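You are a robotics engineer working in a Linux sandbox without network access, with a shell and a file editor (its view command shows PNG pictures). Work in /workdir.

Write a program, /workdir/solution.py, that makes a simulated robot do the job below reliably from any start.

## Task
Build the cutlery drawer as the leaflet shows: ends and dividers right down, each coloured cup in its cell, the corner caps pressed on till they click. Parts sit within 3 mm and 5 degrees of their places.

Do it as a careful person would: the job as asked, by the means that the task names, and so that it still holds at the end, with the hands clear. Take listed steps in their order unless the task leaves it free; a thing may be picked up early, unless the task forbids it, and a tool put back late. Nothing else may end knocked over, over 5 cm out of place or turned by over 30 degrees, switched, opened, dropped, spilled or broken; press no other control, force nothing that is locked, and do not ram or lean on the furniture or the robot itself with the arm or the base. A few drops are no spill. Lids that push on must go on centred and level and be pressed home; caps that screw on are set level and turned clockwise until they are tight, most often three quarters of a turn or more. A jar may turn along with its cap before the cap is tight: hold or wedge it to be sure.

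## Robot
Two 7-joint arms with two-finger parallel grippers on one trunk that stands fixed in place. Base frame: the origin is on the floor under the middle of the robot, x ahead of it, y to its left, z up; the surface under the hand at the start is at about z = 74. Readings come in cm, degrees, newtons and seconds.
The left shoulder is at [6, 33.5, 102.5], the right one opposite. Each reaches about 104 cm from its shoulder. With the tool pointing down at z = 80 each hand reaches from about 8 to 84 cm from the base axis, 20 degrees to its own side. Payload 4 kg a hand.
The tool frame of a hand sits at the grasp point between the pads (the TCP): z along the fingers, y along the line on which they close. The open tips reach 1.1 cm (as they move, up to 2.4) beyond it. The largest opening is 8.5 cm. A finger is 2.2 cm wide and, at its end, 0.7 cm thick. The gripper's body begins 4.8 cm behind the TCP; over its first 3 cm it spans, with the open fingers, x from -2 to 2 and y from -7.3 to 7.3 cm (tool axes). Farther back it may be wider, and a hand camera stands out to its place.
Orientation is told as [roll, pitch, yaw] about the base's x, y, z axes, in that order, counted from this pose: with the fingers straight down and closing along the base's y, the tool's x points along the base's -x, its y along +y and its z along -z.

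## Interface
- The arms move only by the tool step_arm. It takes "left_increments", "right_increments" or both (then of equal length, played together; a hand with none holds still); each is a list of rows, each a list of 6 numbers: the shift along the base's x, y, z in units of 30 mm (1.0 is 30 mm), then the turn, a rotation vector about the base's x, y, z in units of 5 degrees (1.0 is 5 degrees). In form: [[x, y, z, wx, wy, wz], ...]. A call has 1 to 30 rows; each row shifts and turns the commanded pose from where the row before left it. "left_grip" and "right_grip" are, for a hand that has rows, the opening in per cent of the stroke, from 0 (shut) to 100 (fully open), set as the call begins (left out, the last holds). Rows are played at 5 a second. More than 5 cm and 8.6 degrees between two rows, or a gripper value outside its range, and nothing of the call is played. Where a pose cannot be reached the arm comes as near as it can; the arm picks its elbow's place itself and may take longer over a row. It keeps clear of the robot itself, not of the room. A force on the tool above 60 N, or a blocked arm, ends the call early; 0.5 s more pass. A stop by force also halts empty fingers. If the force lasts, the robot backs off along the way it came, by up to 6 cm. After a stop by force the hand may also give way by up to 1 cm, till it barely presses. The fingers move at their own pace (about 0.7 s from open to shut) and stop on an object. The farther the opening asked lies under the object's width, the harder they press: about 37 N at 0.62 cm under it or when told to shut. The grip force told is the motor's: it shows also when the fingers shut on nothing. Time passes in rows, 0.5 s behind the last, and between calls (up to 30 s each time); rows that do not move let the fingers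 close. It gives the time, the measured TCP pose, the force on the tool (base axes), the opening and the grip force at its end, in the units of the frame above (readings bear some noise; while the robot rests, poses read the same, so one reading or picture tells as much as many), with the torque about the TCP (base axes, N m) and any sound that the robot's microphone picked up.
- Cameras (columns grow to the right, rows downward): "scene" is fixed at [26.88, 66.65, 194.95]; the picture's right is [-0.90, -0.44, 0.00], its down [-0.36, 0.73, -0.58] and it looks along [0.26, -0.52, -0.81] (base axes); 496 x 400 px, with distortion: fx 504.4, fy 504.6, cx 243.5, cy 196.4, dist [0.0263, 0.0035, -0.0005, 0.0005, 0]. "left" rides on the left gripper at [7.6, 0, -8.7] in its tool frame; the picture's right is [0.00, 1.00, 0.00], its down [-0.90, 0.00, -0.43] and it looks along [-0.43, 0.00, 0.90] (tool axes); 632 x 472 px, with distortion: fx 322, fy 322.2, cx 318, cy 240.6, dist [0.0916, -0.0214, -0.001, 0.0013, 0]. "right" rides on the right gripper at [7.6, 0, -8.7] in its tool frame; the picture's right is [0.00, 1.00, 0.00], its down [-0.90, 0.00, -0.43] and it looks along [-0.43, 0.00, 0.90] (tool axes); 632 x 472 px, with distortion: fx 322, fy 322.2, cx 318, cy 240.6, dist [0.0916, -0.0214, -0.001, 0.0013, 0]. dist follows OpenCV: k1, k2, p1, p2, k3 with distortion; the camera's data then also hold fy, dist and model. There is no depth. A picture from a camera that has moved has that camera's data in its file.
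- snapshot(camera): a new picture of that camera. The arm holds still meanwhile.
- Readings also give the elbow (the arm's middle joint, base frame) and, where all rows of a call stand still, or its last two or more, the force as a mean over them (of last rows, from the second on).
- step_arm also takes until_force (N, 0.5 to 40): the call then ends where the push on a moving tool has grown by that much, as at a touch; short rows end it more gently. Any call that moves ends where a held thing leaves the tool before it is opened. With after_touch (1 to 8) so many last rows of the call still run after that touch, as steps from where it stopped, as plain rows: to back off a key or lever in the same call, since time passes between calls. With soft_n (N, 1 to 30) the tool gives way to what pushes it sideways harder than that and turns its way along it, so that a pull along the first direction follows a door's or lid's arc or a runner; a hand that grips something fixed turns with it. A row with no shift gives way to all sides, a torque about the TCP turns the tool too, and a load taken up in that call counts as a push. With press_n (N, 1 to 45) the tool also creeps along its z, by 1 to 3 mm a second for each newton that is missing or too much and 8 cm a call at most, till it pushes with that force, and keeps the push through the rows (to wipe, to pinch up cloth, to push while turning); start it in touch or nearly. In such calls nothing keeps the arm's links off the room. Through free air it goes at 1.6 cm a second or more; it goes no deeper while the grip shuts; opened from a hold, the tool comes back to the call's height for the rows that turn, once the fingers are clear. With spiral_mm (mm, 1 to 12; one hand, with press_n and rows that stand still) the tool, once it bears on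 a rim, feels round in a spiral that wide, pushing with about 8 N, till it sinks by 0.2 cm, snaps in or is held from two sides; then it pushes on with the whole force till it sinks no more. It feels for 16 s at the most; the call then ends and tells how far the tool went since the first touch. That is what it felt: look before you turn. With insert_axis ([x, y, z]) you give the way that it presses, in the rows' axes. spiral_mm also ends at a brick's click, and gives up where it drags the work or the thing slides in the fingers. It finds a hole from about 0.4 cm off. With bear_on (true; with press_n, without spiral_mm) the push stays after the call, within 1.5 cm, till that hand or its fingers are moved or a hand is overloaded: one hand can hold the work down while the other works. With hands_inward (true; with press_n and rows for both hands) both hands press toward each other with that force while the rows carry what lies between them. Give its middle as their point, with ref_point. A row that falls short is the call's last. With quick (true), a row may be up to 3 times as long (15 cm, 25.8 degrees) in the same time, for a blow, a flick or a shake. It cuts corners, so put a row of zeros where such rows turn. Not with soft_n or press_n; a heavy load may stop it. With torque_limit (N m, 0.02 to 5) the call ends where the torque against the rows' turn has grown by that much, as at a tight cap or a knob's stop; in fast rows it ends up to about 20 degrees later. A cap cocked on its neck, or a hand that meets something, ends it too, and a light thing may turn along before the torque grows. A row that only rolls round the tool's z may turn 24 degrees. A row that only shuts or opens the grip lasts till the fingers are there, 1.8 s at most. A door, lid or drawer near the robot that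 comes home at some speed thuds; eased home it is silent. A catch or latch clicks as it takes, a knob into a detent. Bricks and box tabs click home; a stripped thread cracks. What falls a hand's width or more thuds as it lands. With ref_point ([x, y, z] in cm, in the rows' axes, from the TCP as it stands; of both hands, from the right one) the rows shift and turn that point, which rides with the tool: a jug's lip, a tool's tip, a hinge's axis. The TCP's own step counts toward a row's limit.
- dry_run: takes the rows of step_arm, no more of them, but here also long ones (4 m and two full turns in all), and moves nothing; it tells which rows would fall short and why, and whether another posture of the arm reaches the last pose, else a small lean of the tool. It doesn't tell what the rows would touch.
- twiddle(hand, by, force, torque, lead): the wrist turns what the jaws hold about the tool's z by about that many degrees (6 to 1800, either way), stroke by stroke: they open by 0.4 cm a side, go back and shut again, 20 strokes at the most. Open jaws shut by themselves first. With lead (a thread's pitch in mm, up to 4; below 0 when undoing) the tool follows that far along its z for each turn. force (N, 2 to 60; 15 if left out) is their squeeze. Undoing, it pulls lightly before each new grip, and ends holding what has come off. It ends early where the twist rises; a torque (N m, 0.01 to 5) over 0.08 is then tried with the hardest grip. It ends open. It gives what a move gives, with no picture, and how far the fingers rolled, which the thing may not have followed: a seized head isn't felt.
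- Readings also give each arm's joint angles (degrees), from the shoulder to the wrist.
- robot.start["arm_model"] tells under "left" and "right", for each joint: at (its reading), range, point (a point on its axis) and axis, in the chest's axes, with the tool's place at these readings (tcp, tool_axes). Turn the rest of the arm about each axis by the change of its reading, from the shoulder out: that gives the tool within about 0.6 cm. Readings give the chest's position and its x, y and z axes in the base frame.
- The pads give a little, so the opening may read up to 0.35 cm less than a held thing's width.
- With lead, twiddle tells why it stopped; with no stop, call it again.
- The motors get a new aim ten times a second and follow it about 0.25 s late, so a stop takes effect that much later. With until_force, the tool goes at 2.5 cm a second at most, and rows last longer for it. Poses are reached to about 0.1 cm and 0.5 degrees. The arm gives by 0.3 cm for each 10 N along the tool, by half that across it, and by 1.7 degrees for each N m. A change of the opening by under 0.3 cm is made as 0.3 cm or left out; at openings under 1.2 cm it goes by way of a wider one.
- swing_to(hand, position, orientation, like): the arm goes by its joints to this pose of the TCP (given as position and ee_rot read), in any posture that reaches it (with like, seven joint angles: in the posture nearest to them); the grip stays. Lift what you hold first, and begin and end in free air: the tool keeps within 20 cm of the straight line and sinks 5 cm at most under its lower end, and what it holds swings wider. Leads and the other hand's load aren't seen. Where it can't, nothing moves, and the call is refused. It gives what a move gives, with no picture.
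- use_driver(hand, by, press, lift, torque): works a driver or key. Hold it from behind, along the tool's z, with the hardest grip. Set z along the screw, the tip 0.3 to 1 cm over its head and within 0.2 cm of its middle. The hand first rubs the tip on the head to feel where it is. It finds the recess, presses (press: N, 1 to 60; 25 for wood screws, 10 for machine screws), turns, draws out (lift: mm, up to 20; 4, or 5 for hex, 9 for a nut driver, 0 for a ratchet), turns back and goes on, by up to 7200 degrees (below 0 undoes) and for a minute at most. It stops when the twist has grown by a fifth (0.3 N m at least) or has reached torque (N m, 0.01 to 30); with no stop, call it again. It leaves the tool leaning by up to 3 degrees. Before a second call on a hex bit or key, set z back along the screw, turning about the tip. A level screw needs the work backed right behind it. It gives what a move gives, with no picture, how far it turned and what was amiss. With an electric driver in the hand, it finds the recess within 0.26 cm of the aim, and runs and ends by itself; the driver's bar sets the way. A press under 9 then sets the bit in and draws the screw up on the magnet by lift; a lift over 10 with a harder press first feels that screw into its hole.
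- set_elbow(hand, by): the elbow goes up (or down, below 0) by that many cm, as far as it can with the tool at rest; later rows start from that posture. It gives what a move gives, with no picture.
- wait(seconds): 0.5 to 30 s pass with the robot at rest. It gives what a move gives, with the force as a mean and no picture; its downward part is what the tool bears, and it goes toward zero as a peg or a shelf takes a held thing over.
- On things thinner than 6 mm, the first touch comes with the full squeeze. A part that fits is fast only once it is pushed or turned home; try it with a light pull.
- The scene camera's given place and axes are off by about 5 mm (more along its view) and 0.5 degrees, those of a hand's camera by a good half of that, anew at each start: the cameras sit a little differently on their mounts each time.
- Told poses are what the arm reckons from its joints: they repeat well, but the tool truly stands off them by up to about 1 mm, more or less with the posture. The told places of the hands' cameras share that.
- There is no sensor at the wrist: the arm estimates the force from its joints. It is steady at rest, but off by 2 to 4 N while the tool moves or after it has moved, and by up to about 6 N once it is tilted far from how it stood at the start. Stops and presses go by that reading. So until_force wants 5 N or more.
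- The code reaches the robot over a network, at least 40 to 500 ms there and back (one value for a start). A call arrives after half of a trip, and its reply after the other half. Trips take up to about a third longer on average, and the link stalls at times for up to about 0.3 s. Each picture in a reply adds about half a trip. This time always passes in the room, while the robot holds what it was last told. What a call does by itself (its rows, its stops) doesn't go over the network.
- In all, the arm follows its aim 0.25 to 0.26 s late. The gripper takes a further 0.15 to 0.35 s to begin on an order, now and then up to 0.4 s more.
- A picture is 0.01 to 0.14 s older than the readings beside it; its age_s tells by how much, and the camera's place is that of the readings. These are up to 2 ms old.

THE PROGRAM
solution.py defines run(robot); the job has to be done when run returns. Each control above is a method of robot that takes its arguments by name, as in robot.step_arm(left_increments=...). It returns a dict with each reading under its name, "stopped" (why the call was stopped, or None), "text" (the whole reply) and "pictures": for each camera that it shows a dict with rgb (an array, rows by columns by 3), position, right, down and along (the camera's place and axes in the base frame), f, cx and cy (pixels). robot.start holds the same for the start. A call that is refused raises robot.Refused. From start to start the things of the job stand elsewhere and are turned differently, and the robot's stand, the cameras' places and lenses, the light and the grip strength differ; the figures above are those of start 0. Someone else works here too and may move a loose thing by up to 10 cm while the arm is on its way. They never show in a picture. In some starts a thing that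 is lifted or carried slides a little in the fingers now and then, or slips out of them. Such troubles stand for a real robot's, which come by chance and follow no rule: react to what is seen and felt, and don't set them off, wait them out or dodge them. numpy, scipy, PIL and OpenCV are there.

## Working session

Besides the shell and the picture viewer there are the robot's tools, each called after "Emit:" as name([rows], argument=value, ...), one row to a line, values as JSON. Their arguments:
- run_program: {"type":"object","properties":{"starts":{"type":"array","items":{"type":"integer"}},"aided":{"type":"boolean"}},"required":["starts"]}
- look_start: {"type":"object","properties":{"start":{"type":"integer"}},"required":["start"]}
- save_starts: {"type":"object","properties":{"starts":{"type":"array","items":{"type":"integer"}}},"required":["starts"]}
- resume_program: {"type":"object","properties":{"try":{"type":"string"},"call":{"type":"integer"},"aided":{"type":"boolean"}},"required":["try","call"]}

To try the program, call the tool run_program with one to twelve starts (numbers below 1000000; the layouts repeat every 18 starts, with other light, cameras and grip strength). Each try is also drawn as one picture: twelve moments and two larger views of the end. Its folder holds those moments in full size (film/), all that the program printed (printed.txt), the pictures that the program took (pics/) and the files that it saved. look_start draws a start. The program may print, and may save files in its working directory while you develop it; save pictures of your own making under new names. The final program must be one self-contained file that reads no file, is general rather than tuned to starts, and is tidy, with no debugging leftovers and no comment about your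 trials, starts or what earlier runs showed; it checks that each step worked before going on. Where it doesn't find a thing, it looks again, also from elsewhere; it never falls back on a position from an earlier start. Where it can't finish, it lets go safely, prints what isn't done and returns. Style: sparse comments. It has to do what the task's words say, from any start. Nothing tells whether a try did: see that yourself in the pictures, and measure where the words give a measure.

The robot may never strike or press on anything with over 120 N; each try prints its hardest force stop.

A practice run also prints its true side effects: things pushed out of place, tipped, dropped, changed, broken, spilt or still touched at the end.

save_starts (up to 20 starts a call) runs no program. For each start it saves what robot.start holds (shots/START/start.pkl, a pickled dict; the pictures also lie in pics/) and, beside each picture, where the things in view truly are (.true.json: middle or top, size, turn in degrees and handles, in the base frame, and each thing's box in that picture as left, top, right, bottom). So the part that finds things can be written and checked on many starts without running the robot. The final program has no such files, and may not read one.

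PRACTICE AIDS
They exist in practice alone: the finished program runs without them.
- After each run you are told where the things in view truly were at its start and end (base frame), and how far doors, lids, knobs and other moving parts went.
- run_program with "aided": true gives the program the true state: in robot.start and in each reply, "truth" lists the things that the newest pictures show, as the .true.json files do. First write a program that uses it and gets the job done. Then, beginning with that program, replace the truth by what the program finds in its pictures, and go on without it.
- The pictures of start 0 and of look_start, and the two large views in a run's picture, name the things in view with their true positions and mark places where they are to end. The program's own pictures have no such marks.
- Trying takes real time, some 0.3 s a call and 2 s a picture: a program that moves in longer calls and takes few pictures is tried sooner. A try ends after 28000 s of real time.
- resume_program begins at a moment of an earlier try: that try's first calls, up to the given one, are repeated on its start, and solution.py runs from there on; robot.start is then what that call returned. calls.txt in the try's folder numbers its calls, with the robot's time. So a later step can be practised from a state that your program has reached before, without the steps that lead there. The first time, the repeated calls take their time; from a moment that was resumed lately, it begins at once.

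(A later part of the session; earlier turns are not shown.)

```bash
cd /workdir/dev; sed -n 1,330p src/g_job.py
```

```text
# ---------------------------------------------------------------- the job

AREA = ((18, 102), (-74, 66))
# target, heading, elevation and distance of the left hand's views; the right hand's are their mirror images
SURVEY = (((64, 12, 78), 15, 58, 44), ((54, 36, 76), 75, 66, 42), ((62, 30, 76), 180, 88, 43),
          ((42, 6, 75), -90, 80, 36), ((60, 12, 78), -90, 60, 44), ((50, 42, 75), -90, 82, 44))
PARTS = [("front", "front")] + [(paint + " cup", paint) for paint in CUPS] + [("long divider", "long")] * 2 \
    + [("cross divider", "cross")] * 2 + [("back", "back")] + [("corner cap", "cap")] * 4
SEARCH = ((0, 62), (90, 58), (-90, 58), (180, 82), (45, 42), (-45, 42))
# sideways tries when a part catches on its way in
NUDGES = [(0, 0), (0, 0), (0.2, 0), (-0.2, 0), (0, 0.2), (0, -0.2), (0.38, 0), (-0.38, 0), (0, 0.38), (0, -0.38)]
VANTAGES = np.array([viewing((0, 0, 0), *way) for way in
                     np.random.default_rng(0).uniform((0, 22, 25, -45, -20), (360, 66, 50, 45, 20), (4000, 5))])
SEATED, TRIES = 0.2, 15
AT_SEAT = {False: (0.3, 0.3, 0.3, 2.0, 2.0, 2.0), True: (0.3, 0.3, 0.3, 2.0, 2.0, 0.1)}


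class Step:
    def __init__(self, name, paint, seat):
        self.name, self.paint, self.seat, self.part = name, paint, seat, None
        self.kind = "cup" if paint in CUPS else paint
        self.clicked, self.done = False, False


def steps_of(cups):
    return ([Step("the back", "back", shift(END_AT, 0, FLOOR) @ HALF_TURN), Step("the front", "front", shift(-END_AT, 0, FLOOR))]
            + [Step("a cross divider", "cross", shift(x, 0, FLOOR) @ turn(z=90)) for x in CROSS_AT[::-1]]
            + [Step("a long divider", "long", shift(0, y, FLOOR)) for y in (LONG_AT, -LONG_AT)]
            + [Step(f"the {paint} cup", paint, shift(15.1, y, FLOOR)) for paint, y in zip(cups, (6.4, 0, -6.4))]
            + [Step("a corner cap", "cap", shift(x, y, RIM)) for x in (PIN_X, -PIN_X) for y in (PIN_Y, -PIN_Y)])


def feet(thing):
    """The corners of the foot that goes into the seat."""
    if thing.kind == "cap":
        return np.zeros((1, 3))
    if thing.kind == "front":
        return np.array([(0, -9.65, 0), (0, 9.65, 0)])
    return thing.shape.corners[::2]


def press_spots(thing):
    """Where a fingertip may push a part down."""
    top = np.array(EDGES[thing.kind][0].point, float)
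    if thing.kind == "cup":
        return [top + rot(Z * 90 * k) @ X * 2.67 for k in range(4)]
    along = np.cross(EDGES[thing.kind][0].closing, Z) * (8.7 if thing.kind == "long" else 1.5)
    return [top + along, top - along]


def offset_from(thing, T):
    """How far the foot is above that pose, at most and at least, and how far beside it."""
    miss = apply(thing.T, feet(thing)) - apply(T, feet(thing))
    return miss[:, 2].max(), miss[:, 2].min(), np.linalg.norm(miss[:, :2], axis=1).max()


class Builder:
    def __init__(self, robot):
        self.things = []
        self.arms = [Arm(robot, hand, self.things) for hand in HANDS]
        self.arms[0].mate, self.arms[1].mate = self.arms[::-1]
        self.shell, self.steps, self.missing = None, [], []
        self.table = np.zeros((230, 230), np.uint8)

    def scene(self):
        return [t for t in self.things if not t.lost]

    def sweep(self, nudge=(0, 0, 0), swing=0):
        """Pictures of the whole table."""
        views = []
        for arm in [arm for arm in self.arms if not arm.load]:
            side = SIDE[arm.hand]
            arm.mate.park()
            for target, heading, elevation, distance in SURVEY:
                with contextlib.suppress(Trouble):
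                    T = viewing(np.add(target, nudge) * (1, side, 1), (heading + swing) * side, elevation, distance)
                    arm.travel(within_reach(arm.hand, T), OPEN)
                    views.append(arm.look())
        self.arms[1].park()
        return views

    def survey(self):
        self.shell = Thing("shell", "shell", None)
        leaflet = Thing("leaflet", "leaflet")
        parts = [Thing(name, "cup" if paint in CUPS else paint, None, paint=paint) for name, paint in PARTS]
        views, cups = [], None
        for nudge, swing in (((0, 0, 0), 0), ((-7, 6, 0), 25), ((4, -6, 0), -20)):
            views += self.sweep(nudge, swing)
            for view in views:
                if not view.camera.error.any():
                    find_pads(view)
                    fit([view], [], reaches=(3, 2), calibrate=True)
            learn_table(views)
            if not self.things and find(views, self.shell, [shift(z=TABLE)], [], AREA):
                fit(views, [self.shell], reaches=(4, 3, 2), calibrate=True)
                self.things += [self.shell, leaflet]
            if not self.things:
                continue
            find_leaflet(views, leaflet, self.shell)
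            for part in parts:
                rest = shift(z=TABLE + 0.5 * (part.kind in ("long", "cross")))
                if part not in self.things and find(views, part, [rest], self.things, AREA):
                    self.things.append(part)
            cups = read_plan(views, leaflet, self.things)
            if cups and all(part in self.things for part in parts):
                break
        if not cups:
            raise Trouble("the shell or the leaflet is not to be found")
        for kind, name in (("long", "long stand"), ("cross", "short stand")):
            dividers = [t for t in self.things if t.kind == kind]
            if dividers:
                self.things.append(Thing(name, name, None))
                find_stand(views, self.things[-1], dividers, self.things[:-1])
        fit(views, [t for t in self.things if t.kind in DABS], self.things, (3, 2, 2), calibrate=True)
        for t in self.things: dbg("found", t.name, t.T[:3, 3], yaw_of(t.T), evidence(views, t, self.things)[1])  # dbg
        dbg("cams", cups, [a.camera.error for a in self.arms])  # dbg
        corners = np.vstack([apply(t.T, t.shape.corners) for t in self.things if t is not leaflet])
        cv2.fillConvexPoly(self.table, cv2.convexHull(np.int32(np.c_[cells(corners)[::-1]])), 1)
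        self.things += [part for part in parts if part not in self.things]
        self.steps = steps_of(cups)

    def watch(self, arm, thing, depth=0.0, skip=0):
        """Takes the arm's camera to where it best pins down a thing, also once the other hand has lowered it."""
        mate, scene = arm.mate, self.scene()
        poses = pose(apply(thing.T, thing.shape.middle) - Z * depth / 2) @ VANTAGES
        taken = np.r_[balls(mate.hand, mate.T, mate.elbow), balls(mate.hand, raised(mate.T, -depth))]
        clear = (T for T in poses[strain(arm.hand, poses) < 3] if ball_gap(balls(arm.hand, T), taken) > 4.5)
        poses = [T for T in itertools.islice(clear, 110) if arm.room([T], OPEN) > 2.5]
        costs = np.array([strain(arm.hand, T) for T in poses])

        def doubts(what):
            own = insight(mate.imagine(mate.T), what, scene) if mate.load else 0
            return np.array([doubt(own + insight(arm.imagine(T), what, scene), what) for T in poses])

        for sunk in {0, depth}:
            slack = mate.slack() if mate.load else thing.loosened(AT_SEAT[thing.kind == "cap"])
            with mate.supposed_at(raised(mate.T, -sunk)), slack:
                costs = costs + 4 * np.log(doubts(thing) + (doubts(self.shell) if sunk < depth else 0) + 0.01)
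        if DEBUG: self.ranked = [(costs[i], poses[i]) for i in np.argsort(costs)]; return  # dbg
        return any(arm.visit(poses[i]) for i in np.argsort(costs)[skip:skip + 12])

    def known(self, thing):
        return others(thing, self.scene())

    def search(self, thing):
        """Looks for a lost thing round where it last was, and then all over the table."""
        last, views, free = thing.T, [], [arm for arm in self.arms if not arm.load]
        thing.strayed = True

        def look_through(area, high):
            rests = [shift(z=TABLE)] if thing is self.shell else tumbles(thing, high)
            mark = find(views, thing, rests, self.known(thing), area, 12, thing is not self.shell) if len(views) > 1 else 0
            dbg("   search", len(STATES) - 1, len(views), thing.name, mark, *([apply(thing.T, thing.shape.middle), yaw_of(thing.T), tilt_of(thing.T)] if mark else []))  # dbg
            if mark and thing.kind == "back" and last is not None:
                thing.T = min((thing.T, flips(thing)[1]), key=lambda T: norm(gap(last, T)[3:]) + tilt_of(T))
            thing.T = thing.T if mark else last
            return mark

        for arm in self.arms:
            if arm.load:
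                with contextlib.suppress(Trouble):
                    arm.stand_by()
        if last is not None:
            centre = np.r_[apply(last, thing.shape.middle)[:2], TABLE + 2]
            for arm in sorted(free, key=lambda a: norm(SHOULDER[a.hand] - centre)):
                arm.mate.park()
                views += [arm.look() for way in SEARCH if arm.visit(within_reach(arm.hand, viewing(centre, *way, 37)))]
                follow_knocks(views, self.known(thing), apply(shift(z=TABLE - last[2, 3]) @ last, thing.shape.skin[::9]))
                if look_through(centre[:2, None] + (-24, 24), len(views) > len(SEARCH)) > 0.75:
                    return
        if thing.lost and (len(free) > 1 or thing is self.shell):
            views += self.sweep(np.random.default_rng(len(thing.mishaps)).uniform(-5, 5, 3) * (1, 1, 0))
            look_through(AREA, True)
        if thing.lost:
            thing.mishaps.append(np.eye(4))

    def confirm(self, views, thing, steady=True):
        before = thing.T
        if sum(len(outline(view, thing, self.scene())[0]) for view in views) < 12:
            return
        mark = track(views, thing, self.scene(), steady=steady)
        dbg("   seen", len(STATES) - 1, thing.name, thing.T[:3, 3], yaw_of(thing.T), mark)  # dbg
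        enough, sure = (0.55, 0.8) if thing is self.shell else (ENOUGH.get(thing.kind, 0.5) - 0.1, thing.kind not in ROUND)
        if mark < enough or mark < sure and slid(views, thing, self.scene()):
            thing.T, thing.lost = before, True
            raise Trouble(f"the {thing.name} is not where it was")

    def close_on(self, arm, thing, grasp):
        arm.grip(max(0, grasp.width - (0.45 if thing.kind == "cup" else 0.8)))
        dbg("   gripped", arm.width, grasp.width)  # dbg
        if not -0.45 < arm.width - grasp.width < 0.3:
            raise Trouble(f"the grip on the {thing.name} failed")

    def pick(self, move, thing):
        arm, grasp = move.arm, move.grasp
        thing.T = move.start
        width = opening(thing.T @ grasp.T, grasp, self.known(thing))
        far, nearer = (backed_off(thing.T @ grasp.T, distance) for distance in (11, 8))
        thing.mishaps.append(thing.T @ grasp.T)
        arm.mate.park()
        arm.travel(far if strain(arm.hand, far) < np.inf else nearer, OPEN)
        self.confirm([arm.look()], thing)
        if thing.strayed and thing.kind in MOUTHS and turned_over([arm.last_view], thing, self.known(thing)):
            raise Trouble(f"the {thing.name} lies the other way round")
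        try:
            near = backed_off(thing.T @ grasp.T, max(grasp.depth, 1) + 1.2)
            arm.play([arm.T] * 2 + between(arm.T, near, 1.5), width, until_force=8)
            self.confirm([arm.look()], thing)
            tool = thing.T @ grasp.T
            above = backed_off(tool, grasp.depth + 0.8)
            arm.play(between(arm.T, above, 0.5) + between(above, tool, 0.45) + [tool], until_force=7)
            dbg("   round", gap(arm.T, tool))  # dbg
            if norm(gap(arm.T, tool)[:3]) > 0.35:
                raise Trouble(f"the fingers do not get round the {thing.name}")
            self.close_on(arm, thing, grasp)
        except Trouble:
            arm.grip(width)
            arm.line(backed_off(arm.T, grasp.depth + 2), 1.0)
            thing.lost = True
            raise
        thing.mishaps.pop()
        arm.take(thing, grasp)
        arm.line(backed_off(arm.T, 2.5), 0.8)

    def measure(self, arm, watched, play=0.0):
        """Finds the load in the fingers, and the shell if it has that much play, as the holding arm reckons."""
        thing, views = arm.load, [arm.look()] + ([arm.mate.look()] if watched else [])
        views[-1].sway, views[0].sway = (0.1, 0.1), (0.005, 0.005)
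        shell, scene, before = self.shell, self.scene(), thing.T
        if thing.kind == "cap":
            thing.T, frame, spans = arm.T @ inv(arm.grasp.T), pose(thing.T[:3, 3]), (0, 0, 1.0, 0, 0, 0)
        else:
            frame, spans = arm.T @ shift(z=1), (1.0, 0, 1.4, 0, 8, 0)
        with arm.slack(), shell.loosened((play, play, 0.1, 0.12, 0.12, 4 * play)):
            shell.T = standing(*shell.T[:2, 3], yaw_of(shell.T))
            if play > 0.5:
                with contextlib.suppress(Trouble):
                    self.confirm(views, shell, False)
            elif play:
                best_fit(views, [shell], scene)
            mark = track(views, thing, scene, frame, spans)
            best_fit(views, [thing] + [shell] * bool(play), scene)
        if mark < 0.5 and thing.kind != "cap":
            near, thing.T = (mark, thing.T), before
            mark, thing.T = max(near, (swung(views, thing, scene, frame) - 0.15, thing.T), key=lambda t: t[0])
            dbg("   groped", near[0], mark)  # dbg
        dbg("   in hand", mark, gap(before, thing.T), views[-1].error, shell.T[:3, 3])  # dbg
        if mark < 0.35:
            thing.T = before
            if thing.kind != "cap":
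                raise Trouble(f"the {thing.name} is not to be seen in the fingers")
        arm.hold = inv(thing.T) @ arm.T
        if play and shell.lost:
            raise Trouble("the shell is not where it was")

    def set_in(self, arm, place):
        """Lowers the load to a pose in the shell's axes, stage by stage under both cameras."""
        thing, nudges, goal = arm.load, iter(NUDGES[1:]), place
        entry = (PIN_TOP if thing.kind == "cap" else RIM) - goal[2, 3]
        stages = {"cap": (-0.9,), "cup": (entry - 2, 0), "long": (entry - 0.9, 3.1, 1.6, -0.35)}
        stages = stages.get(thing.kind, (entry - 0.9, 2.5, -0.35))
        stopped, guided, tolerance, was, balks = False, False, 0.11, np.inf, 0

        def aim(height):
            T = raised(self.shell.T @ goal, height)
            if guided:
                T[:2, 3] = thing.T[:2, 3] + np.clip(T[:2, 3] - thing.T[:2, 3], -0.1, 0.1)
            return T @ arm.hold

        def on_pin():
            return "snap" in arm.heard or offset_from(thing, self.shell.T @ goal)[0] < 0.3

        arm.travel(aim(entry + arm.headroom() + 0.4))
        watched = self.watch(arm.mate, thing, entry + arm.headroom() - 0.2, 3 * len(thing.mishaps) - 3)
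        for _ in range(26):
            # between its walls a part cannot be beside its place, whatever the little that shows of the shell says
            guided = thing.kind != "cap" and offset_from(thing, self.shell.T @ goal)[0] < entry - 0.5
            self.measure(arm, watched, 0.1 if guided else 1.0)
            high, low, aside = offset_from(thing, self.shell.T @ goal)
            dbg("   at", high, low, aside, gap(thing.T, self.shell.T @ goal))  # dbg
            balked = high > was - 0.3
            balks += balked
            if guided and high < (0.35 if thing.kind == "cup" else 0.14) + 0.1 * (stopped or balked) and aside < 1.0:
                return
            if not fits_in(self.shell.T @ place @ arm.hold, ((arm.width, 0),), self.known(thing), -0.1):
                raise Trouble(f"the {thing.name} has slid too far in the fingers")
            if balks > 5:
                break
            outside = low > entry - 0.25 or thing.kind == "cap"
            caught = high > entry - 0.5 and (stopped or balked)
            if low < entry + 0.3 and (outside or caught or aside > 0.6 + 0.4 * guided):
                nudge, led = next(nudges, NUDGES[0]), gap(place, inv(self.shell.T) @ thing.T)[:2]
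                if nudge == NUDGES[0] and not outside and high - low < 0.3 and norm(led) < 0.35:
                    # the chamfers have shown the way
                    nudge = led
                arm.line(raised(arm.T, entry + 0.8 - low), 0.8)
                goal, guided, height = shift(*nudge) @ place, False, entry + 0.8
            elif outside and high < entry + 1.3 and aside < tolerance and high - low < 2 * tolerance:
                height = stages[0]
            elif outside:
                height, tolerance = entry + 0.8, tolerance + 0.025
            elif balked or stopped and not guided or high - low > (0.9 if thing.kind == "long" else 0.5):
                height = high + 0.9
            else:
                height = next(h for h in stages if h < low - 0.6 or h == stages[-1])
            if posture(arm.hand, aim(height))[0] > STRETCH + 0.7:
                raise Trouble(f"the place of the {thing.name} is out of reach")
            if height > high - 0.2 or height > entry:
                stopped, was = arm.line(aim(height), 0.8, 2), np.inf
                continue
            was = high
            brink = aim(min(low, max(height + 0.9, 0.9 if thing.kind == "cap" else 0.4)))
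            stopped = arm.play(between(arm.T, brink, 0.45) + between(brink, aim(height), 0.15) + [aim(height)],
                               until_force=12 if guided else 8)
            if thing.kind == "cap" and not on_pin():
                dbg("   spiral from", offset_from(thing, self.shell.T @ goal)[0])  # dbg
                arm.play([arm.T] * 4, press_n=10, spiral_mm=3, insert_axis=[0, 0, -1])
            if thing.kind == "cap": dbg("   cap at", *offset_from(thing, self.shell.T @ goal))  # dbg
            if thing.kind == "cap" and on_pin():
                return
        # drawn out slowly and well clear, lest the shell come along
        arm.line(within_reach(arm.hand, raised(arm.T, max(0, entry + 4 - low))), 0.4, 3)
        raise Trouble(f"the {thing.name} does not go in")

    def let_go(self, arm):
        arm.load = None
        arm.grip(arm.grasp.width + LET_GO)
        clear = raised(arm.T, arm.grasp.depth + 1)
        arm.play(between(arm.T, clear, 0.8) + between(clear, within_reach(arm.hand, raised(arm.T, 9)), 2))
```

```bash
cd /workdir/dev; sed -n 331,640p src/g_job.py
```

```text
    def put_down(self, arm, T):
        thing = arm.load
        arm.travel(raised(T, arm.headroom() + 0.7 + arm.fumbles) @ arm.hold)
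        if thing.kind not in ROUND:
            with contextlib.suppress(Trouble):
                self.measure(arm, self.watch(arm.mate, thing))
        if thing.lost:
            raise Trouble(f"the {thing.name} slipped out")
        if not arm.line(raised(T, 1.0) @ arm.hold, 0.45, until_force=8):
            arm.line(raised(T, -0.3) @ arm.hold, 0.15, until_force=6)
        dbg("   down", gap(T, thing.T))  # dbg
        if not arm.grasp.seats:
            arm.line(raised(arm.T, 0.25), 0.15)
        self.let_go(arm)
        thing.T, thing.lost = T, bool(not arm.grasp.seats or tilt_of(T) > 1)

    def set_aside(self, arm):
        """Frees a hand of its load: at a clear place, the right way up if it can."""
        thing = arm.load
        move = Planner(self.arms, thing).put_away(self.table)
        if move.cost < np.inf and arm.fumbles < 5:
            self.put_down(arm, move.goal)
        else:
            room = room_between(arm.obstacles())
            poses = [pose(np.r_[spot, arm.T[2, 3]], arm.T[:3, :3]) for spot in spots_on(self.table)]
            poses.sort(key=lambda T: strain(arm.hand, T) / 3 - room[cells(apply(T @ inv(arm.hold), thing.shape.skin))].min())
            with contextlib.suppress(Trouble):
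                arm.travel(poses[0])
            arm.line(within_reach(arm.hand, raised(arm.T, TABLE - arm.T[2, 3])), 0.3, until_force=7)
            self.let_go(arm)
        thing.lost = True

    def hand_over(self, giver, T, grasp):
        """Passes the load to the other hand."""
        thing, taker = giver.load, giver.mate
        taker.park()
        giver.travel(T @ giver.hold)
        taker.travel(thing.T @ grasp.T @ shift(z=-10), OPEN)
        width = grasp.width + SLACKS[0]
        try:
            self.measure(giver, True)
            tool = thing.T @ grasp.T
            if norm(gap(T, thing.T)[3:]) > 20:
                raise Trouble(f"the {thing.name} has turned in the fingers")
            taker.play([taker.T] * 3 + between(taker.T, tool @ shift(z=-grasp.depth - 2), 1.2), width, until_force=8)
            taker.line(tool, 0.5, until_force=7)
            dbg("   round", gap(taker.T, tool))  # dbg
            if norm(gap(taker.T, tool)[:3]) > 0.5:
                raise Trouble(f"the fingers do not get round the {thing.name}")
            self.close_on(taker, thing, grasp)
        except Trouble:
            taker.grip(width)
            taker.line(T @ grasp.T @ shift(z=-10), 1.2)
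            raise
        giver.load = None
        taker.take(thing, grasp)
        giver.grip(giver.grasp.width + 1.5)
        giver.line(giver.T @ shift(z=-10), 1.2)
        giver.park()

    def inspect(self, views, thing, seat):
        """Finds a part at its seat; tells how far above and beside it it is."""
        shell, scene = self.shell, self.scene()
        for view in views:
            view.sway = (0.07, 0.07)
        with shell.loosened((1, 1, 0.1, 0.12, 0.12, 4)), thing.loosened(AT_SEAT[thing.kind == "cap"]):
            self.confirm(views, shell, False)
            thing.T = shell.T @ seat
            mark = track(views, thing, scene, thing.T, (0.4, 0.4, 2.2 if thing.kind == "cup" else 1.2, 0, 0, 0))
            best_fit(views, [shell, thing], scene)
        high, _, aside = offset_from(thing, shell.T @ seat)
        dbg("   inspect", thing.name, mark, high, aside, gap(shell.T @ seat, thing.T))  # dbg
        return (high, aside) if mark > 0.35 else (np.inf, np.inf)

    def bear_on(self, arm, touch, forces):
        """Pushes down at a pose, harder each time, till there is a click or the tips slide; gives the push."""
        arm.play([arm.T] * 3 + between(arm.T, raised(touch, 0.9), 1.0) + [raised(touch, 0.9)], 0)
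        idle = arm.force
        arm.line(raised(touch, -0.8), 0.15, until_force=8)
        dbg("   touched", gap(touch, arm.T)[:3], arm.force)  # dbg
        for force in forces:
            slid = gap(touch, arm.T)
            over = "snap" in arm.heard or norm(slid[:2]) > 0.4 or slid[2] < -2.5
            if over or arm.play([arm.T] * 8, press_n=force, insert_axis=[0, 0, -1]):
                break
            dbg("   pressed", force, gap(touch, arm.T)[:3], arm.force)  # dbg
        push = idle - arm.force
        arm.line(raised(arm.T, 1.8), 0.6)
        return push

    def fingertips(self, thing, points):
        """The arm, and its pose about a point, with which the shut fingertips best reach these points of a thing."""
        options = []
        ways = itertools.product(self.arms, range(0, 360, 90), (0, 12, 18, 24, 32), range(-45, 46, 15))
        for arm, twist, lean, heading in ways:
            R = rot(Z * heading) @ rot(Y * -lean) @ rot(Z * twist) @ DOWN
            hold = pose(R=R) @ shift(*-np.r_[np.clip(-R[2, :2] / 0.15, -1, 1) * (0.95, 0.6), tip_reach(0)])
            cost = max(effort(arm, pose(point) @ hold, thing.mishaps) for point in points)
            options.append((cost - 4 * R[2, 1] ** 2 + lean / 10 + 0.3 * arm.parked(), arm, hold))
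        for cost, arm, hold in sorted(options, key=lambda o: o[0]):
            if cost < np.inf and all(fits_in(pose(point) @ hold, ((0, 0), (0, 3)), self.known(thing), 0.2) for point in points):
                return arm, hold
        raise Trouble(f"the fingertips cannot get at the {thing.name}")

    def rake(self, thing):
        """Draws a part that the fingers cannot get round away from what it lies against."""
        points = apply(thing.T, thing.shape.skin)
        crowd = cv2.GaussianBlur(terrain(self.known(thing)) - TABLE, (0, 0), 2) - cv2.GaussianBlur(0.3 * self.table, (0, 0), 6)
        ways = sorted((rot(Z * heading) @ X * 3.5 for heading in range(0, 360, 15)),
                      key=lambda way: crowd[cells(points + way / 2)].sum() + crowd[cells(points + way)].sum())
        way = ways[2 * (len(thing.mishaps) // 3 % 4)]
        plumb = apply(thing.T, thing.shape.middle) + np.arange(0, 10, 0.1)[:, None] * Z
        inside = apply(inv(thing.T), plumb)
        spot = plumb[((inside > thing.shape.lo) & (inside < thing.shape.hi)).all(1)][-1]
        thing.mishaps.append(pose(spot))
        arm, hold = self.fingertips(thing, [spot, spot + way])
        arm.travel(pose(spot + Z * 5) @ hold, 0)
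        arm.line(pose(spot - Z * 2) @ hold, 0.2, until_force=6)
        dbg("   rake", spot, way, gap(pose(spot) @ hold, arm.T), arm.force)  # dbg
        arm.line(pose(way) @ arm.T, 0.25, press_n=7, insert_axis=[0, 0, -1])
        dbg("   raked", gap(pose(spot) @ hold, arm.T), arm.force)  # dbg
        arm.line(raised(arm.T, 7), 0.8)

    def press(self, thing, spot, forces):
        """Pushes down on a spot of a part with the shut fingertips; tells whether it clicked."""
        arm, hold = self.fingertips(thing, [apply(thing.T, spot)])
        thing.mishaps.append(pose(apply(thing.T, spot)) @ hold)
        arm.travel(pose(apply(thing.T, spot) + Z * 7) @ hold, 4.5)
        self.confirm([arm.look()], self.shell)
        touch, arm.heard = pose(apply(thing.T, spot)) @ hold, ""
        if thing.kind == "cap" and hold[2, 2] > -0.99:
            # a tip's edge tilts the cap unless the arm's slanting push is aimed through the pin
            push = self.bear_on(arm, shift(*-0.4 * unit(hold[:2, 2])) @ touch, (15,))
            slant = push[:2] / max(-push[2], 10)
            touch = shift(*-unit(slant) * min(norm(slant), 0.55)) @ touch
            dbg("   slant", slant)  # dbg
        if "snap" not in arm.heard:
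            self.bear_on(arm, touch, forces)
        arm.line(within_reach(arm.hand, raised(touch, 8)))
        arm.grip(OPEN)
        return "snap" in arm.heard

    def in_the_way(self, step):
        """The small loose parts that lie where the step's part is to go, and a stand-in for that part."""
        ghost = Thing(step.name, step.kind, self.shell.T @ step.seat)
        small = [t for t in self.scene() if t.kind in ROUND and t.seat is None and t.paint != step.paint]
        return [t for t in small if len(t.mishaps) < 6 and clearance(apply(t.T, t.shape.skin), [ghost]) < 0.3], ghost

    def next_move(self, step):
        """The part to use for a step, or one that is in its way, and what to do with it first."""
        for thing in self.things:
            wanted = thing.T is not None and thing not in self.missing or thing is self.shell
            if thing.lost and len(thing.mishaps) < 12 and wanted:
                self.search(thing)
                self.missing += [thing] * thing.lost
        if self.shell.lost:
            raise Trouble("the shell is not to be found")
        loose = [t for t in self.things if t.paint == step.paint and t.seat is None]
        strays = [t for t in loose if t.strayed and not t.lost and len(t.mishaps) < 5]
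        loose, seat = [arm.load for arm in self.arms if arm.load] or strays or loose, self.shell.T @ step.seat
        if all(t.lost for t in loose):
            self.search(loose[0])
        goals, (blocking, ghost) = release_poses(loose[0], seat), self.in_the_way(step)
        if blocking := not any(arm.load for arm in self.arms) and blocking[:1]:
            loose, goals = blocking, free_places(blocking[0], self.table, self.known(blocking[0]) + [ghost])
            blocking[0].strayed = True
        planners = [Planner(self.arms, t) for t in loose if not t.lost]
        if not planners:
            raise Trouble(f"the {loose[0].name} is not to be found")
        move, planner = min(((p.plan(goals, self.table), p) for p in planners),
                            key=lambda m: m[0].cost + norm(gap(m[1].thing.T, seat)[:2]) / 15 * (step.paint == "cap"))
        if move.cost == np.inf and planner.holder:
            move = planner.put_away(self.table)
        dbg(" plan", step.name, move.cost, move.arm.hand, move.end, move.grasp.width, move.goal is not None and move.goal[:3, 3])  # dbg
        if move.cost == np.inf:
            if planner.thing.strayed and not planner.holder:
                with contextlib.suppress(Trouble):
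                    self.rake(planner.thing)
            planner.thing.lost = not planner.holder
            raise Trouble(f"there is no way to bring the {planner.thing.name} to its place")
        return planner.thing, move._replace(end="table") if blocking else move

    def bring(self, step):
        """Gets a part to the step's seat, with fresh grips on the way if one grip cannot do."""
        for _ in range(7):
            thing, move = self.next_move(step)
            arm, place = move.arm, inv(self.shell.T) @ move.goal
            if not arm.load:
                self.pick(move, thing)
            thing.mishaps.append(move.goal @ arm.hold)
            arm.heard = ""
            if move.end == "seat":
                self.set_in(arm, place)
                self.let_go(arm)
            elif move.end == "table":
                self.put_down(arm, move.goal)
            else:
                self.hand_over(arm, move.goal, move.onward)
            thing.mishaps.pop()
            if move.end == "seat":
                step.part, step.clicked = thing, "snap" in arm.heard
                step.seat = thing.seat = min(alike(thing, step.seat), key=lambda T: norm(gap(T, place)[3:]))
                self.shell.riders.append(thing)
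                return
        raise Trouble(f"the {thing.name} does not get to its place")

    def settle(self, step):
        """Makes sure that the step's part is right down, and a cap clicked on."""
        thing = step.part
        for attempt in range(4):
            near = [arm for arm in self.arms if not arm.parked()]
            if attempt or not near:
                near = [arm for arm in self.arms if self.watch(arm, thing, skip=2 * attempt)]
            high, aside = self.inspect([arm.look() for arm in near], thing, step.seat)
            if high < np.inf:
                thing.seat = inv(self.shell.T) @ thing.T
            if high < (0.45 if thing.kind == "cap" else SEATED) and aside < 0.3 and (thing.kind != "cap" or step.clicked):
                thing.seat = thing.seat if thing.kind == "cup" else step.seat
                thing.T, step.done = self.shell.T @ thing.seat, True
                return
            if thing.kind == "cap" and high < 0.45 and aside < 0.4:
                thing.seat = raised(step.seat, 0.1)
                step.clicked = self.press(thing, Z * 1.3, (24, 31, 38, 45))
            elif attempt and thing.kind != "cap" and high < 2.5 and aside < 0.5:
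                self.press(thing, max(press_spots(thing), key=lambda spot: apply(thing.T, spot)[2]), (8 + 6 * attempt,))
            elif attempt:
                break
        if thing.kind == "cap" and high < 0.45 and aside < 0.3:
            raise Trouble(f"the {thing.name} has not clicked")
        self.shell.riders.remove(thing)
        step.part, thing.seat, thing.lost = None, None, True
        raise Trouble(f"the {thing.name} is not in its place")

    def carry_out(self, step):
        for _ in range(TRIES):
            checkpoint(self, step)  # dbg
            try:
                if self.shell.lost:
                    self.search(self.shell)
                for arm in self.arms:
                    if arm.load and (arm.fumbles > 2 or arm.load.paint != step.paint or self.in_the_way(step)[0]):
                        self.set_aside(arm)
                if not step.part:
                    self.bring(step)
                self.settle(step)
                return True
            except FAULTS as trouble:
                print(f"Trying again with {step.name}: {trouble}.")
                dbg("!!", trouble if isinstance(trouble, Trouble) else __import__("traceback").format_exc())  # dbg
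                for arm in self.arms:
                    arm.fumbles += 1
        return False

    def build(self):
        for step in self.steps:
            if not step.done and not self.carry_out(step) and step.paint in ("back", "front", "cross", "long"):
                break

    def withdraw(self):
        """Puts down what is still held and takes both hands away."""
        for arm in self.arms * 6:
            with contextlib.suppress(*FAULTS):
                if arm.load:
                    arm.fumbles += 1
                    self.set_aside(arm)
        for arm in self.arms:
            with contextlib.suppress(Trouble):
                arm.park()

    def review(self):
        """A last look at the whole drawer; tells whether a part has to be seen to again."""
        views = []
        for arm in self.arms:
            side = SIDE[arm.hand]
            poses = [viewing(self.shell.T[:3, 3] + (0, aside * side, 6), heading * side, elevation, 46)
                     for aside, heading, elevation in itertools.product((15, 20), (-10, 15, 35), (45, 55))]
            if any(map(arm.visit, sorted(poses, key=lambda T: strain(arm.hand, T)))):
                views.append(arm.look())
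        self.confirm(views, self.shell, False)
        for step in self.steps: dbg("   review", step.name, step.done and np.round(evidence(views, step.part, self.scene()), 2))  # dbg
        amiss = [step for step in self.steps if step.done and evidence(views, step.part, self.scene())[0] < -12]
        for step in amiss:
            step.done = False
        return bool(amiss)


def run(robot):
    builder = Builder(robot)
    try:
        builder.survey()
        builder.build()
        builder.withdraw()
        if builder.review():
            builder.build()
            builder.withdraw()
    except FAULTS as trouble:
        print(f"Not done: {trouble}.")
        dbg("!!", __import__("traceback").format_exc())  # dbg
        builder.withdraw()
    for step in builder.steps:
        if not step.done:
            print(f"Not done: {step.name} is not in its place.")
```

```bash
cd /workdir/dev; cat dbghead.py; cat src/c_fit.py
```

```text
import pickle, time
np.set_printoptions(precision=2, suppress=True, linewidth=200)
def dbg(*a):
    with open('log.txt', 'a') as f: print(*[round(float(x), 2) if isinstance(x, (float, np.floating)) else x for x in a], file=f)
DEBUG = False
STATES = []
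MARKS = []
def freeze(things):
    sh = [t for t in things if t.kind == 'shell']
    return [dict(name=t.name, kind=t.kind, paint=t.paint, T=t.T, lost=t.lost, seat=t.seat, rider=bool(sh) and t in sh[0].riders) for t in things]
def dump(arm):
    STATES.append(dict(hand=arm.hand, things=freeze(arm.things), error=arm.camera.error, tone=arm.camera.table_tone, width=arm.width, mate=(arm.mate.T, arm.mate.width),
                       load=arm.things.index(arm.load) if arm.load else None, hold=arm.hold))
    pickle.dump((STATES, MARKS), open('state.pkl', 'wb'))
def checkpoint(b, step):
    MARKS.append(dict(step=[s is step for s in b.steps].index(True), things=freeze(b.things), cams=[(a.camera.error, a.camera.table_tone) for a in b.arms], spots=b.table, clock=b.arms[0].clock))
    pickle.dump((STATES, MARKS), open('state.pkl', 'wb'))
# ---------------------------------------------------------------- edge fitting

MOUNT = pose((7.626, 0, -8.617), rot(Z * 90) @ rot(X * -25.5))
ON_TABLE = (1.0, 1.0, 0.02, 0.05, 0.05, 4.0)
ANYHOW = (1.0, 1.0, 1.0, 6.0, 6.0, 6.0)
TO_TONES = np.float32([(1, 0, 1 / 3), (-1, -1, 1 / 3), (0, 1, 1 / 3)])


class Thing:
    """A shape with a pose, and riders that move with it."""

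    def __init__(self, name, kind, T=None, paint=None):
        self.name, self.kind, self.place, self.paint = name, kind, T, paint or kind
        self.shape, self.lost, self.riders, self.seat = SHAPES[kind], False, [], None
        self.loose, self.axes = ON_TABLE, np.eye(3)
        self.mishaps, self.strayed = [], False

    @contextlib.contextmanager
    def loosened(self, loose, axes=np.eye(3)):
        """Says how far a fit may shift and turn it, in these axes."""
        before, self.loose, self.axes = (self.loose, self.axes), loose, axes
        try:
            yield
        finally:
            self.loose, self.axes = before

    @property
    def T(self):
        return self.place

    @T.setter
    def T(self, T):
        self.place = T
        for rider in self.riders:
            rider.T = T @ rider.seat


class Camera:
    """What a hand camera's mount is off by, and how far its edges bleed into the dark (px)."""

    def __init__(self):
        self.error = np.zeros(7)
        self.table_tone = np.array([0.17, -0.3, 4.8])


def edge_field(logs, full):
    """Sharp edges, one from `full` on, times the cosine and sine of twice their direction."""
    dx, dy = cv2.Sobel(logs, cv2.CV_32F, 1, 0, scale=1 / 8), cv2.Sobel(logs, cv2.CV_32F, 0, 1, scale=1 / 8)
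    field = np.dstack([(dy * dy - dx * dx).sum(2), -2 * (dx * dy).sum(2)])
    power = np.linalg.norm(field, axis=2) + 1e-9
    ridge = np.sqrt(power) - 0.9 * cv2.GaussianBlur(np.sqrt(power), (0, 0), 1.3)
    return field * (np.clip(ridge / full, 0, 1) / power)[..., None]


class View:
    def __init__(self, picture, camera, width):
        self.picture, self.camera, self.width = picture, camera, width
        self.image = np.ascontiguousarray(picture["rgb"], np.uint8)
        axes = Rotation.from_matrix(np.stack([picture[k] for k in ("right", "down", "along")], 1)).as_matrix()
        self.tool = pose(picture["position"], axes) @ inv(MOUNT)
        self.error = np.zeros(6)
        self.sway = (0.03, 0.04)
        self.blockers = []

    @property
    def eye(self):
        return moved(self.tool, self.error) @ moved(MOUNT, self.camera.error[:6])

    def logs(self):
        return np.log(cv2.GaussianBlur(np.float32(self.image), (0, 0), 0.8) + 8)

    def edges(self):
        return edge_field(self.logs, 0.025)

    def clear(self):
        """Ten where the camera's own hand is out of the way."""
        p, (rows, columns) = self.picture, self.image.shape[:2]
        u, v = np.meshgrid(np.linspace(0, columns, 80), np.linspace(0, rows, 60))
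        far = apply(MOUNT, np.c_[(u.ravel() - p["cx"]) / p["f"], (v.ravel() - p["cy"]) / p["f"], np.ones(u.size)] * 30)
        hidden = hand_shape(round(self.width, 1), False).hides(far, MOUNT[:3, 3], 0.25).reshape(u.shape)
        return cv2.resize(np.uint8(~hidden) * 10, (columns, rows))

    def sample(self, layer, points):
        """A layer's values at the points, and whether they are in view."""
        uv, inside = self.project(points)
        flat = uv.reshape(-1, uv.shape[-2], 2).astype(np.float32)
        values = cv2.remap(layer, flat, None, cv2.INTER_LINEAR, borderMode=cv2.BORDER_REPLICATE)
        clear = cv2.remap(self.clear, flat, None, cv2.INTER_LINEAR).reshape(inside.shape) > 9
        return values.reshape(inside.shape + layer.shape[2:]), inside & clear

    def tones(self, points):
        logs, inside = self.sample(self.logs, points)
        return logs @ TO_TONES, inside

    def scale(self, points):
        """Pixels to a centimetre at the points."""
        return self.picture["f"] / np.linalg.norm(points - self.eye[:3, 3], axis=1)

    def pixels(self, local):
        p = self.picture
        depth = np.maximum(local[..., 2], 0.5)
        x, y = local[..., 0] / depth, local[..., 1] / depth
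        r2 = np.minimum(x * x + y * y, 2.0)
        k1, k2, p1, p2, k3 = p["dist"]
        scale = 1 + r2 * (k1 + r2 * (k2 + r2 * k3))
        return np.stack([p["f"] * (x * scale + 2 * p1 * x * y + p2 * (r2 + 2 * x * x)) + p["cx"],
                         p["fy"] * (y * scale + 2 * p2 * x * y + p1 * (r2 + 2 * y * y)) + p["cy"]], -1)

    def project(self, points, border=5):
        local = apply(inv(self.eye), points)
        uv = self.pixels(local)
        size = np.array(self.image.shape[1::-1])
        return uv, (local[..., 2] > 3) & (uv > border).all(-1) & (uv < size - 1 - border).all(-1)

    def visible(self, points, things, own=None):
        eye = self.eye[:3, 3]
        keep = np.flatnonzero(self.project(points)[1])
        solids = [(t.shape, t.T, -0.03 if t is own else 0.1) for t in things] + self.blockers
        solids.append((hand_shape(round(self.width, 1), False), moved(self.tool, self.error), 0.06))
        for shape, T, pad in solids:
            back = inv(T)
            keep = keep[~shape.hides(apply(back, points[keep]), apply(back, eye), pad)]
        return keep

    def edge_offsets(self, uv, normals, reach):
        """Distance along each normal to the strongest edge nearby, its strength and its sign."""
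        far = np.ceil(reach.max()) + 1.5
        steps = np.arange(-far, far + 0.01, 0.5)
        along = np.stack([-normals[:, 1], normals[:, 0]], 1)
        profile = 0
        for aside in (-1.2, 0, 1.2):
            at = ((uv + along * aside)[:, None] + normals[:, None] * steps[:, None]).astype(np.float32)
            profile = profile + cv2.remap(self.image, at, None, cv2.INTER_CUBIC, borderMode=cv2.BORDER_REPLICATE) / 3
        slope = (profile[:, 4:] + profile[:, 3:-1] - profile[:, 1:-3] - profile[:, :-4]) / 2
        g = np.linalg.norm(slope, axis=2)
        peaks = (g[:, 1:-1] >= g[:, :-2]) & (g[:, 1:-1] > g[:, 2:])
        spread = (steps[3:-3] / reach[:, None]) ** 2
        score = peaks * g[:, 1:-1] * np.exp(-spread) * (spread <= 1)
        row, best = np.arange(len(uv)), score.argmax(1) + 1
        a, b, c = g[row, best - 1], g[row, best], g[row, best + 1]
        offset = steps[best + 2] + np.clip(0.25 * (a - c) / np.minimum(a - 2 * b + c, -1e-6), -0.5, 0.5)
        strength = b * (score.max(1) > 0) * 140 / (60 + profile[row, best + 2].mean(1))
        return offset, strength, np.sign(slope[row, best].sum(1))


def outline(view, thing, things, inner=0.9):
    """The edge points of a thing that a view should show, with their directions and weights."""
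    shape, T = thing.shape, thing.T
    points, dirs = apply(T, shape.points), shape.dirs @ T[:3, :3].T
    normals = shape.normals @ T[:3, :3].T
    sight = view.eye[:3, 3] - points
    sight /= np.linalg.norm(sight, axis=1, keepdims=True)
    facing = np.einsum("nij,nj->ni", normals, sight)
    is_rod = ~normals[:, 1].any(1)
    out = normals.sum(1)
    side = np.cross(dirs, sight)
    foreshortening = np.linalg.norm(side, axis=1)
    side /= np.maximum(foreshortening, 1e-6)[:, None]
    side *= np.where(np.where(is_rod, shape.normals[:, 0, 2], (side * out).sum(1)) < 0, -1, 1)[:, None]
    silhouette = (facing.min(1) < 0) | is_rod
    bulge = np.where(silhouette[:, None], side, out * 0.707)
    solid = points + np.where(is_rod[:, None], bulge * shape.radii[:, None], 0)
    points = points + (bulge - np.where(is_rod[:, None], 0, out)) * shape.radii[:, None]
    weights = shape.weights * np.where(silhouette, np.where(np.abs(facing).min(1) < 0.1, 0.6, 1.0), inner)
    usable = ((facing.max(1) > 0.06) | is_rod) & (foreshortening > 0.25) & (silhouette | (facing.min(1) > 0.15))
    if thing.kind == "pads":
        return points, dirs, shape.weights
    keep = np.flatnonzero(usable)
    keep = keep[view.visible(solid[keep], things, thing)]
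    return points[keep], dirs[keep], weights[keep]


def outlines(view, thing, things, inner=0.9, without=()):
    """The same for a thing together with its riders."""
    parts = [thing] + [rider for rider in thing.riders if rider not in without]
    return map(np.concatenate, zip(*(outline(view, part, things, inner) for part in parts)))


def edge_gains(view, points, dirs):
    """Where edge points show, their normals there, and how far they move along these as the points shift."""
    eye = view.eye
    local = apply(inv(eye), points)
    uv = view.pixels(local)
    along = unit(view.pixels(local + 0.01 * dirs @ eye[:3, :3]) - uv)
    normals = np.stack([-along[:, 1], along[:, 0]], 1)
    gain = np.stack([((view.pixels(local + 1e-3 * a) - uv) * normals).sum(1) * 1e3 for a in np.eye(3)], 1)
    return uv, normals, gain @ eye[:3, :3].T


def edge_terms(view, points, dirs, reach):
    uv, normals, gain = edge_gains(view, points, dirs)
    offset, strength, sign = view.edge_offsets(uv, normals, reach)
    return gain, offset + view.camera.error[6] * sign, strength, sign


def motion_terms(gain, points, T, axes):
    return np.c_[gain @ axes, np.radians(np.cross(points - T[:3, 3], gain)) @ axes]


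def insight(view, thing, scene):
    """The information on a thing's pose that a view would give."""
    points, dirs, weights = outline(view, thing, scene, 0.2)
    J = motion_terms(edge_gains(view, points, dirs)[2], points, thing.T, thing.axes)
    return J.T @ (J * weights[:, None]) / 2


def doubt(information, thing):
    """How far off a thing's corners may be with that much information."""
    J = motion_terms(np.tile(np.eye(3), (8, 1)), np.repeat(apply(thing.T, thing.shape.corners), 3, 0), thing.T, thing.axes)
    return np.sqrt(np.trace(J @ np.linalg.solve(information + np.diag(np.power(thing.loose, -2.0)), J.T)) / 8)


def fit(views, free, scene=(), reaches=(5, 4, 3, 2, 2), calibrate=False, steady=False):
    """Moves the free things (and the views a little) till their edges lie on those of the pictures."""
    scene = list(free) + [t for t in scene if t not in free]
    priors = [t.T for t in free]
    cameras = list(dict.fromkeys(v.camera for v in views)) if calibrate else []
    pads = Thing("pads", "pads")
    first_view = 6 * len(free)
    first_camera = first_view + 6 * len(views)
    for reach in reaches:
        state = np.concatenate([(gap(T0, t.T).reshape(2, 3) @ t.axes).ravel() for t, T0 in zip(free, priors)]
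                               + [v.error * (not steady) for v in views] + [c.error for c in cameras])
        stiffness = np.concatenate([t.loose for t in free] + [np.repeat(v.sway, 3) for v in views]
                                   + [np.full(7, 0.3)] * len(cameras)) ** -2.0
        H, b = np.diag(stiffness), -stiffness * state
        for j, view in enumerate(views):
            tool = pads.T = moved(view.tool, view.error)
            for i, thing in enumerate(list(free) + [pads] * (calibrate and view.width > 8.4)):
                points, dirs, weights = outlines(view, thing, scene, 0.2, free)
                if len(points) < 4:
                    continue
                pixels = 2 + (reach - 2) * np.clip(view.scale(points) / 7, 1, 1 if thing is pads else 3)
                gain, offset, strength, sign = edge_terms(view, points, dirs, pixels)
                w = np.clip((strength - 8) / 25, 0, 1) * weights / (1 + (offset / (0.35 * pixels)) ** 2) ** 2 * 2
                terms, slots = [], []
                if thing is not pads:
                    terms += [motion_terms(gain, points, thing.T, thing.axes), -motion_terms(gain, points, tool, np.eye(3))]
                    slots += [6 * i + np.arange(6), first_view + 6 * j + np.arange(6)]
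                if calibrate:
                    terms += [-motion_terms(gain, points, view.eye, tool[:3, :3]), -sign[:, None]]
                    slots.append(first_camera + 7 * cameras.index(view.camera) + np.arange(7))
                J, slots = np.hstack(terms), np.concatenate(slots)
                H[np.ix_(slots, slots)] += J.T @ (J * w[:, None])
                b[slots] += J.T @ (w * offset)
        step = np.linalg.solve(H, b)
        for i, thing in enumerate(free):
            thing.T = moved(thing.T, (step[6 * i:6 * i + 6].reshape(2, 3) @ thing.axes.T).ravel())
        for j, view in enumerate(views):
            view.error = view.error + step[first_view + 6 * j:][:6] * (not steady)
        for k, camera in enumerate(cameras):
            camera.error = camera.error + step[first_camera + 7 * k:][:7]


def find_pads(view):
    """A first guess of a camera's place on its mount, from where it sees the open fingers."""
    shape = SHAPES["pads"]
    grey = cv2.GaussianBlur(np.log(np.float32(view.image).mean(2) + 15), (0, 0), 1.2)
    slope = np.dstack([cv2.Sobel(grey, cv2.CV_32F, 1, 0), cv2.Sobel(grey, cv2.CV_32F, 0, 1)])
    local = apply(inv(MOUNT), shape.points)
    along = view.pixels(local + 0.01 * shape.dirs @ MOUNT[:3, :3]) - view.pixels(local)
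    normals = np.stack([-along[:, 1], along[:, 0]], 1) / np.linalg.norm(along, axis=1, keepdims=True)
    offsets = np.array(list(itertools.product(np.linspace(-0.7, 0.7, 29), repeat=3)))
    scores = []
    for some in np.split(offsets, 29):
        uv = view.pixels(local - (some @ MOUNT[:3, :3])[:, None]).astype(np.float32)
        scores.append(np.minimum(np.abs((cv2.remap(slope, uv, None, cv2.INTER_LINEAR) * normals).sum(2)), 1.0).mean(1))
    view.camera.error[:3] = offsets[np.argmax(np.concatenate(scores) - 0.05 * (offsets ** 2).sum(1))]
```

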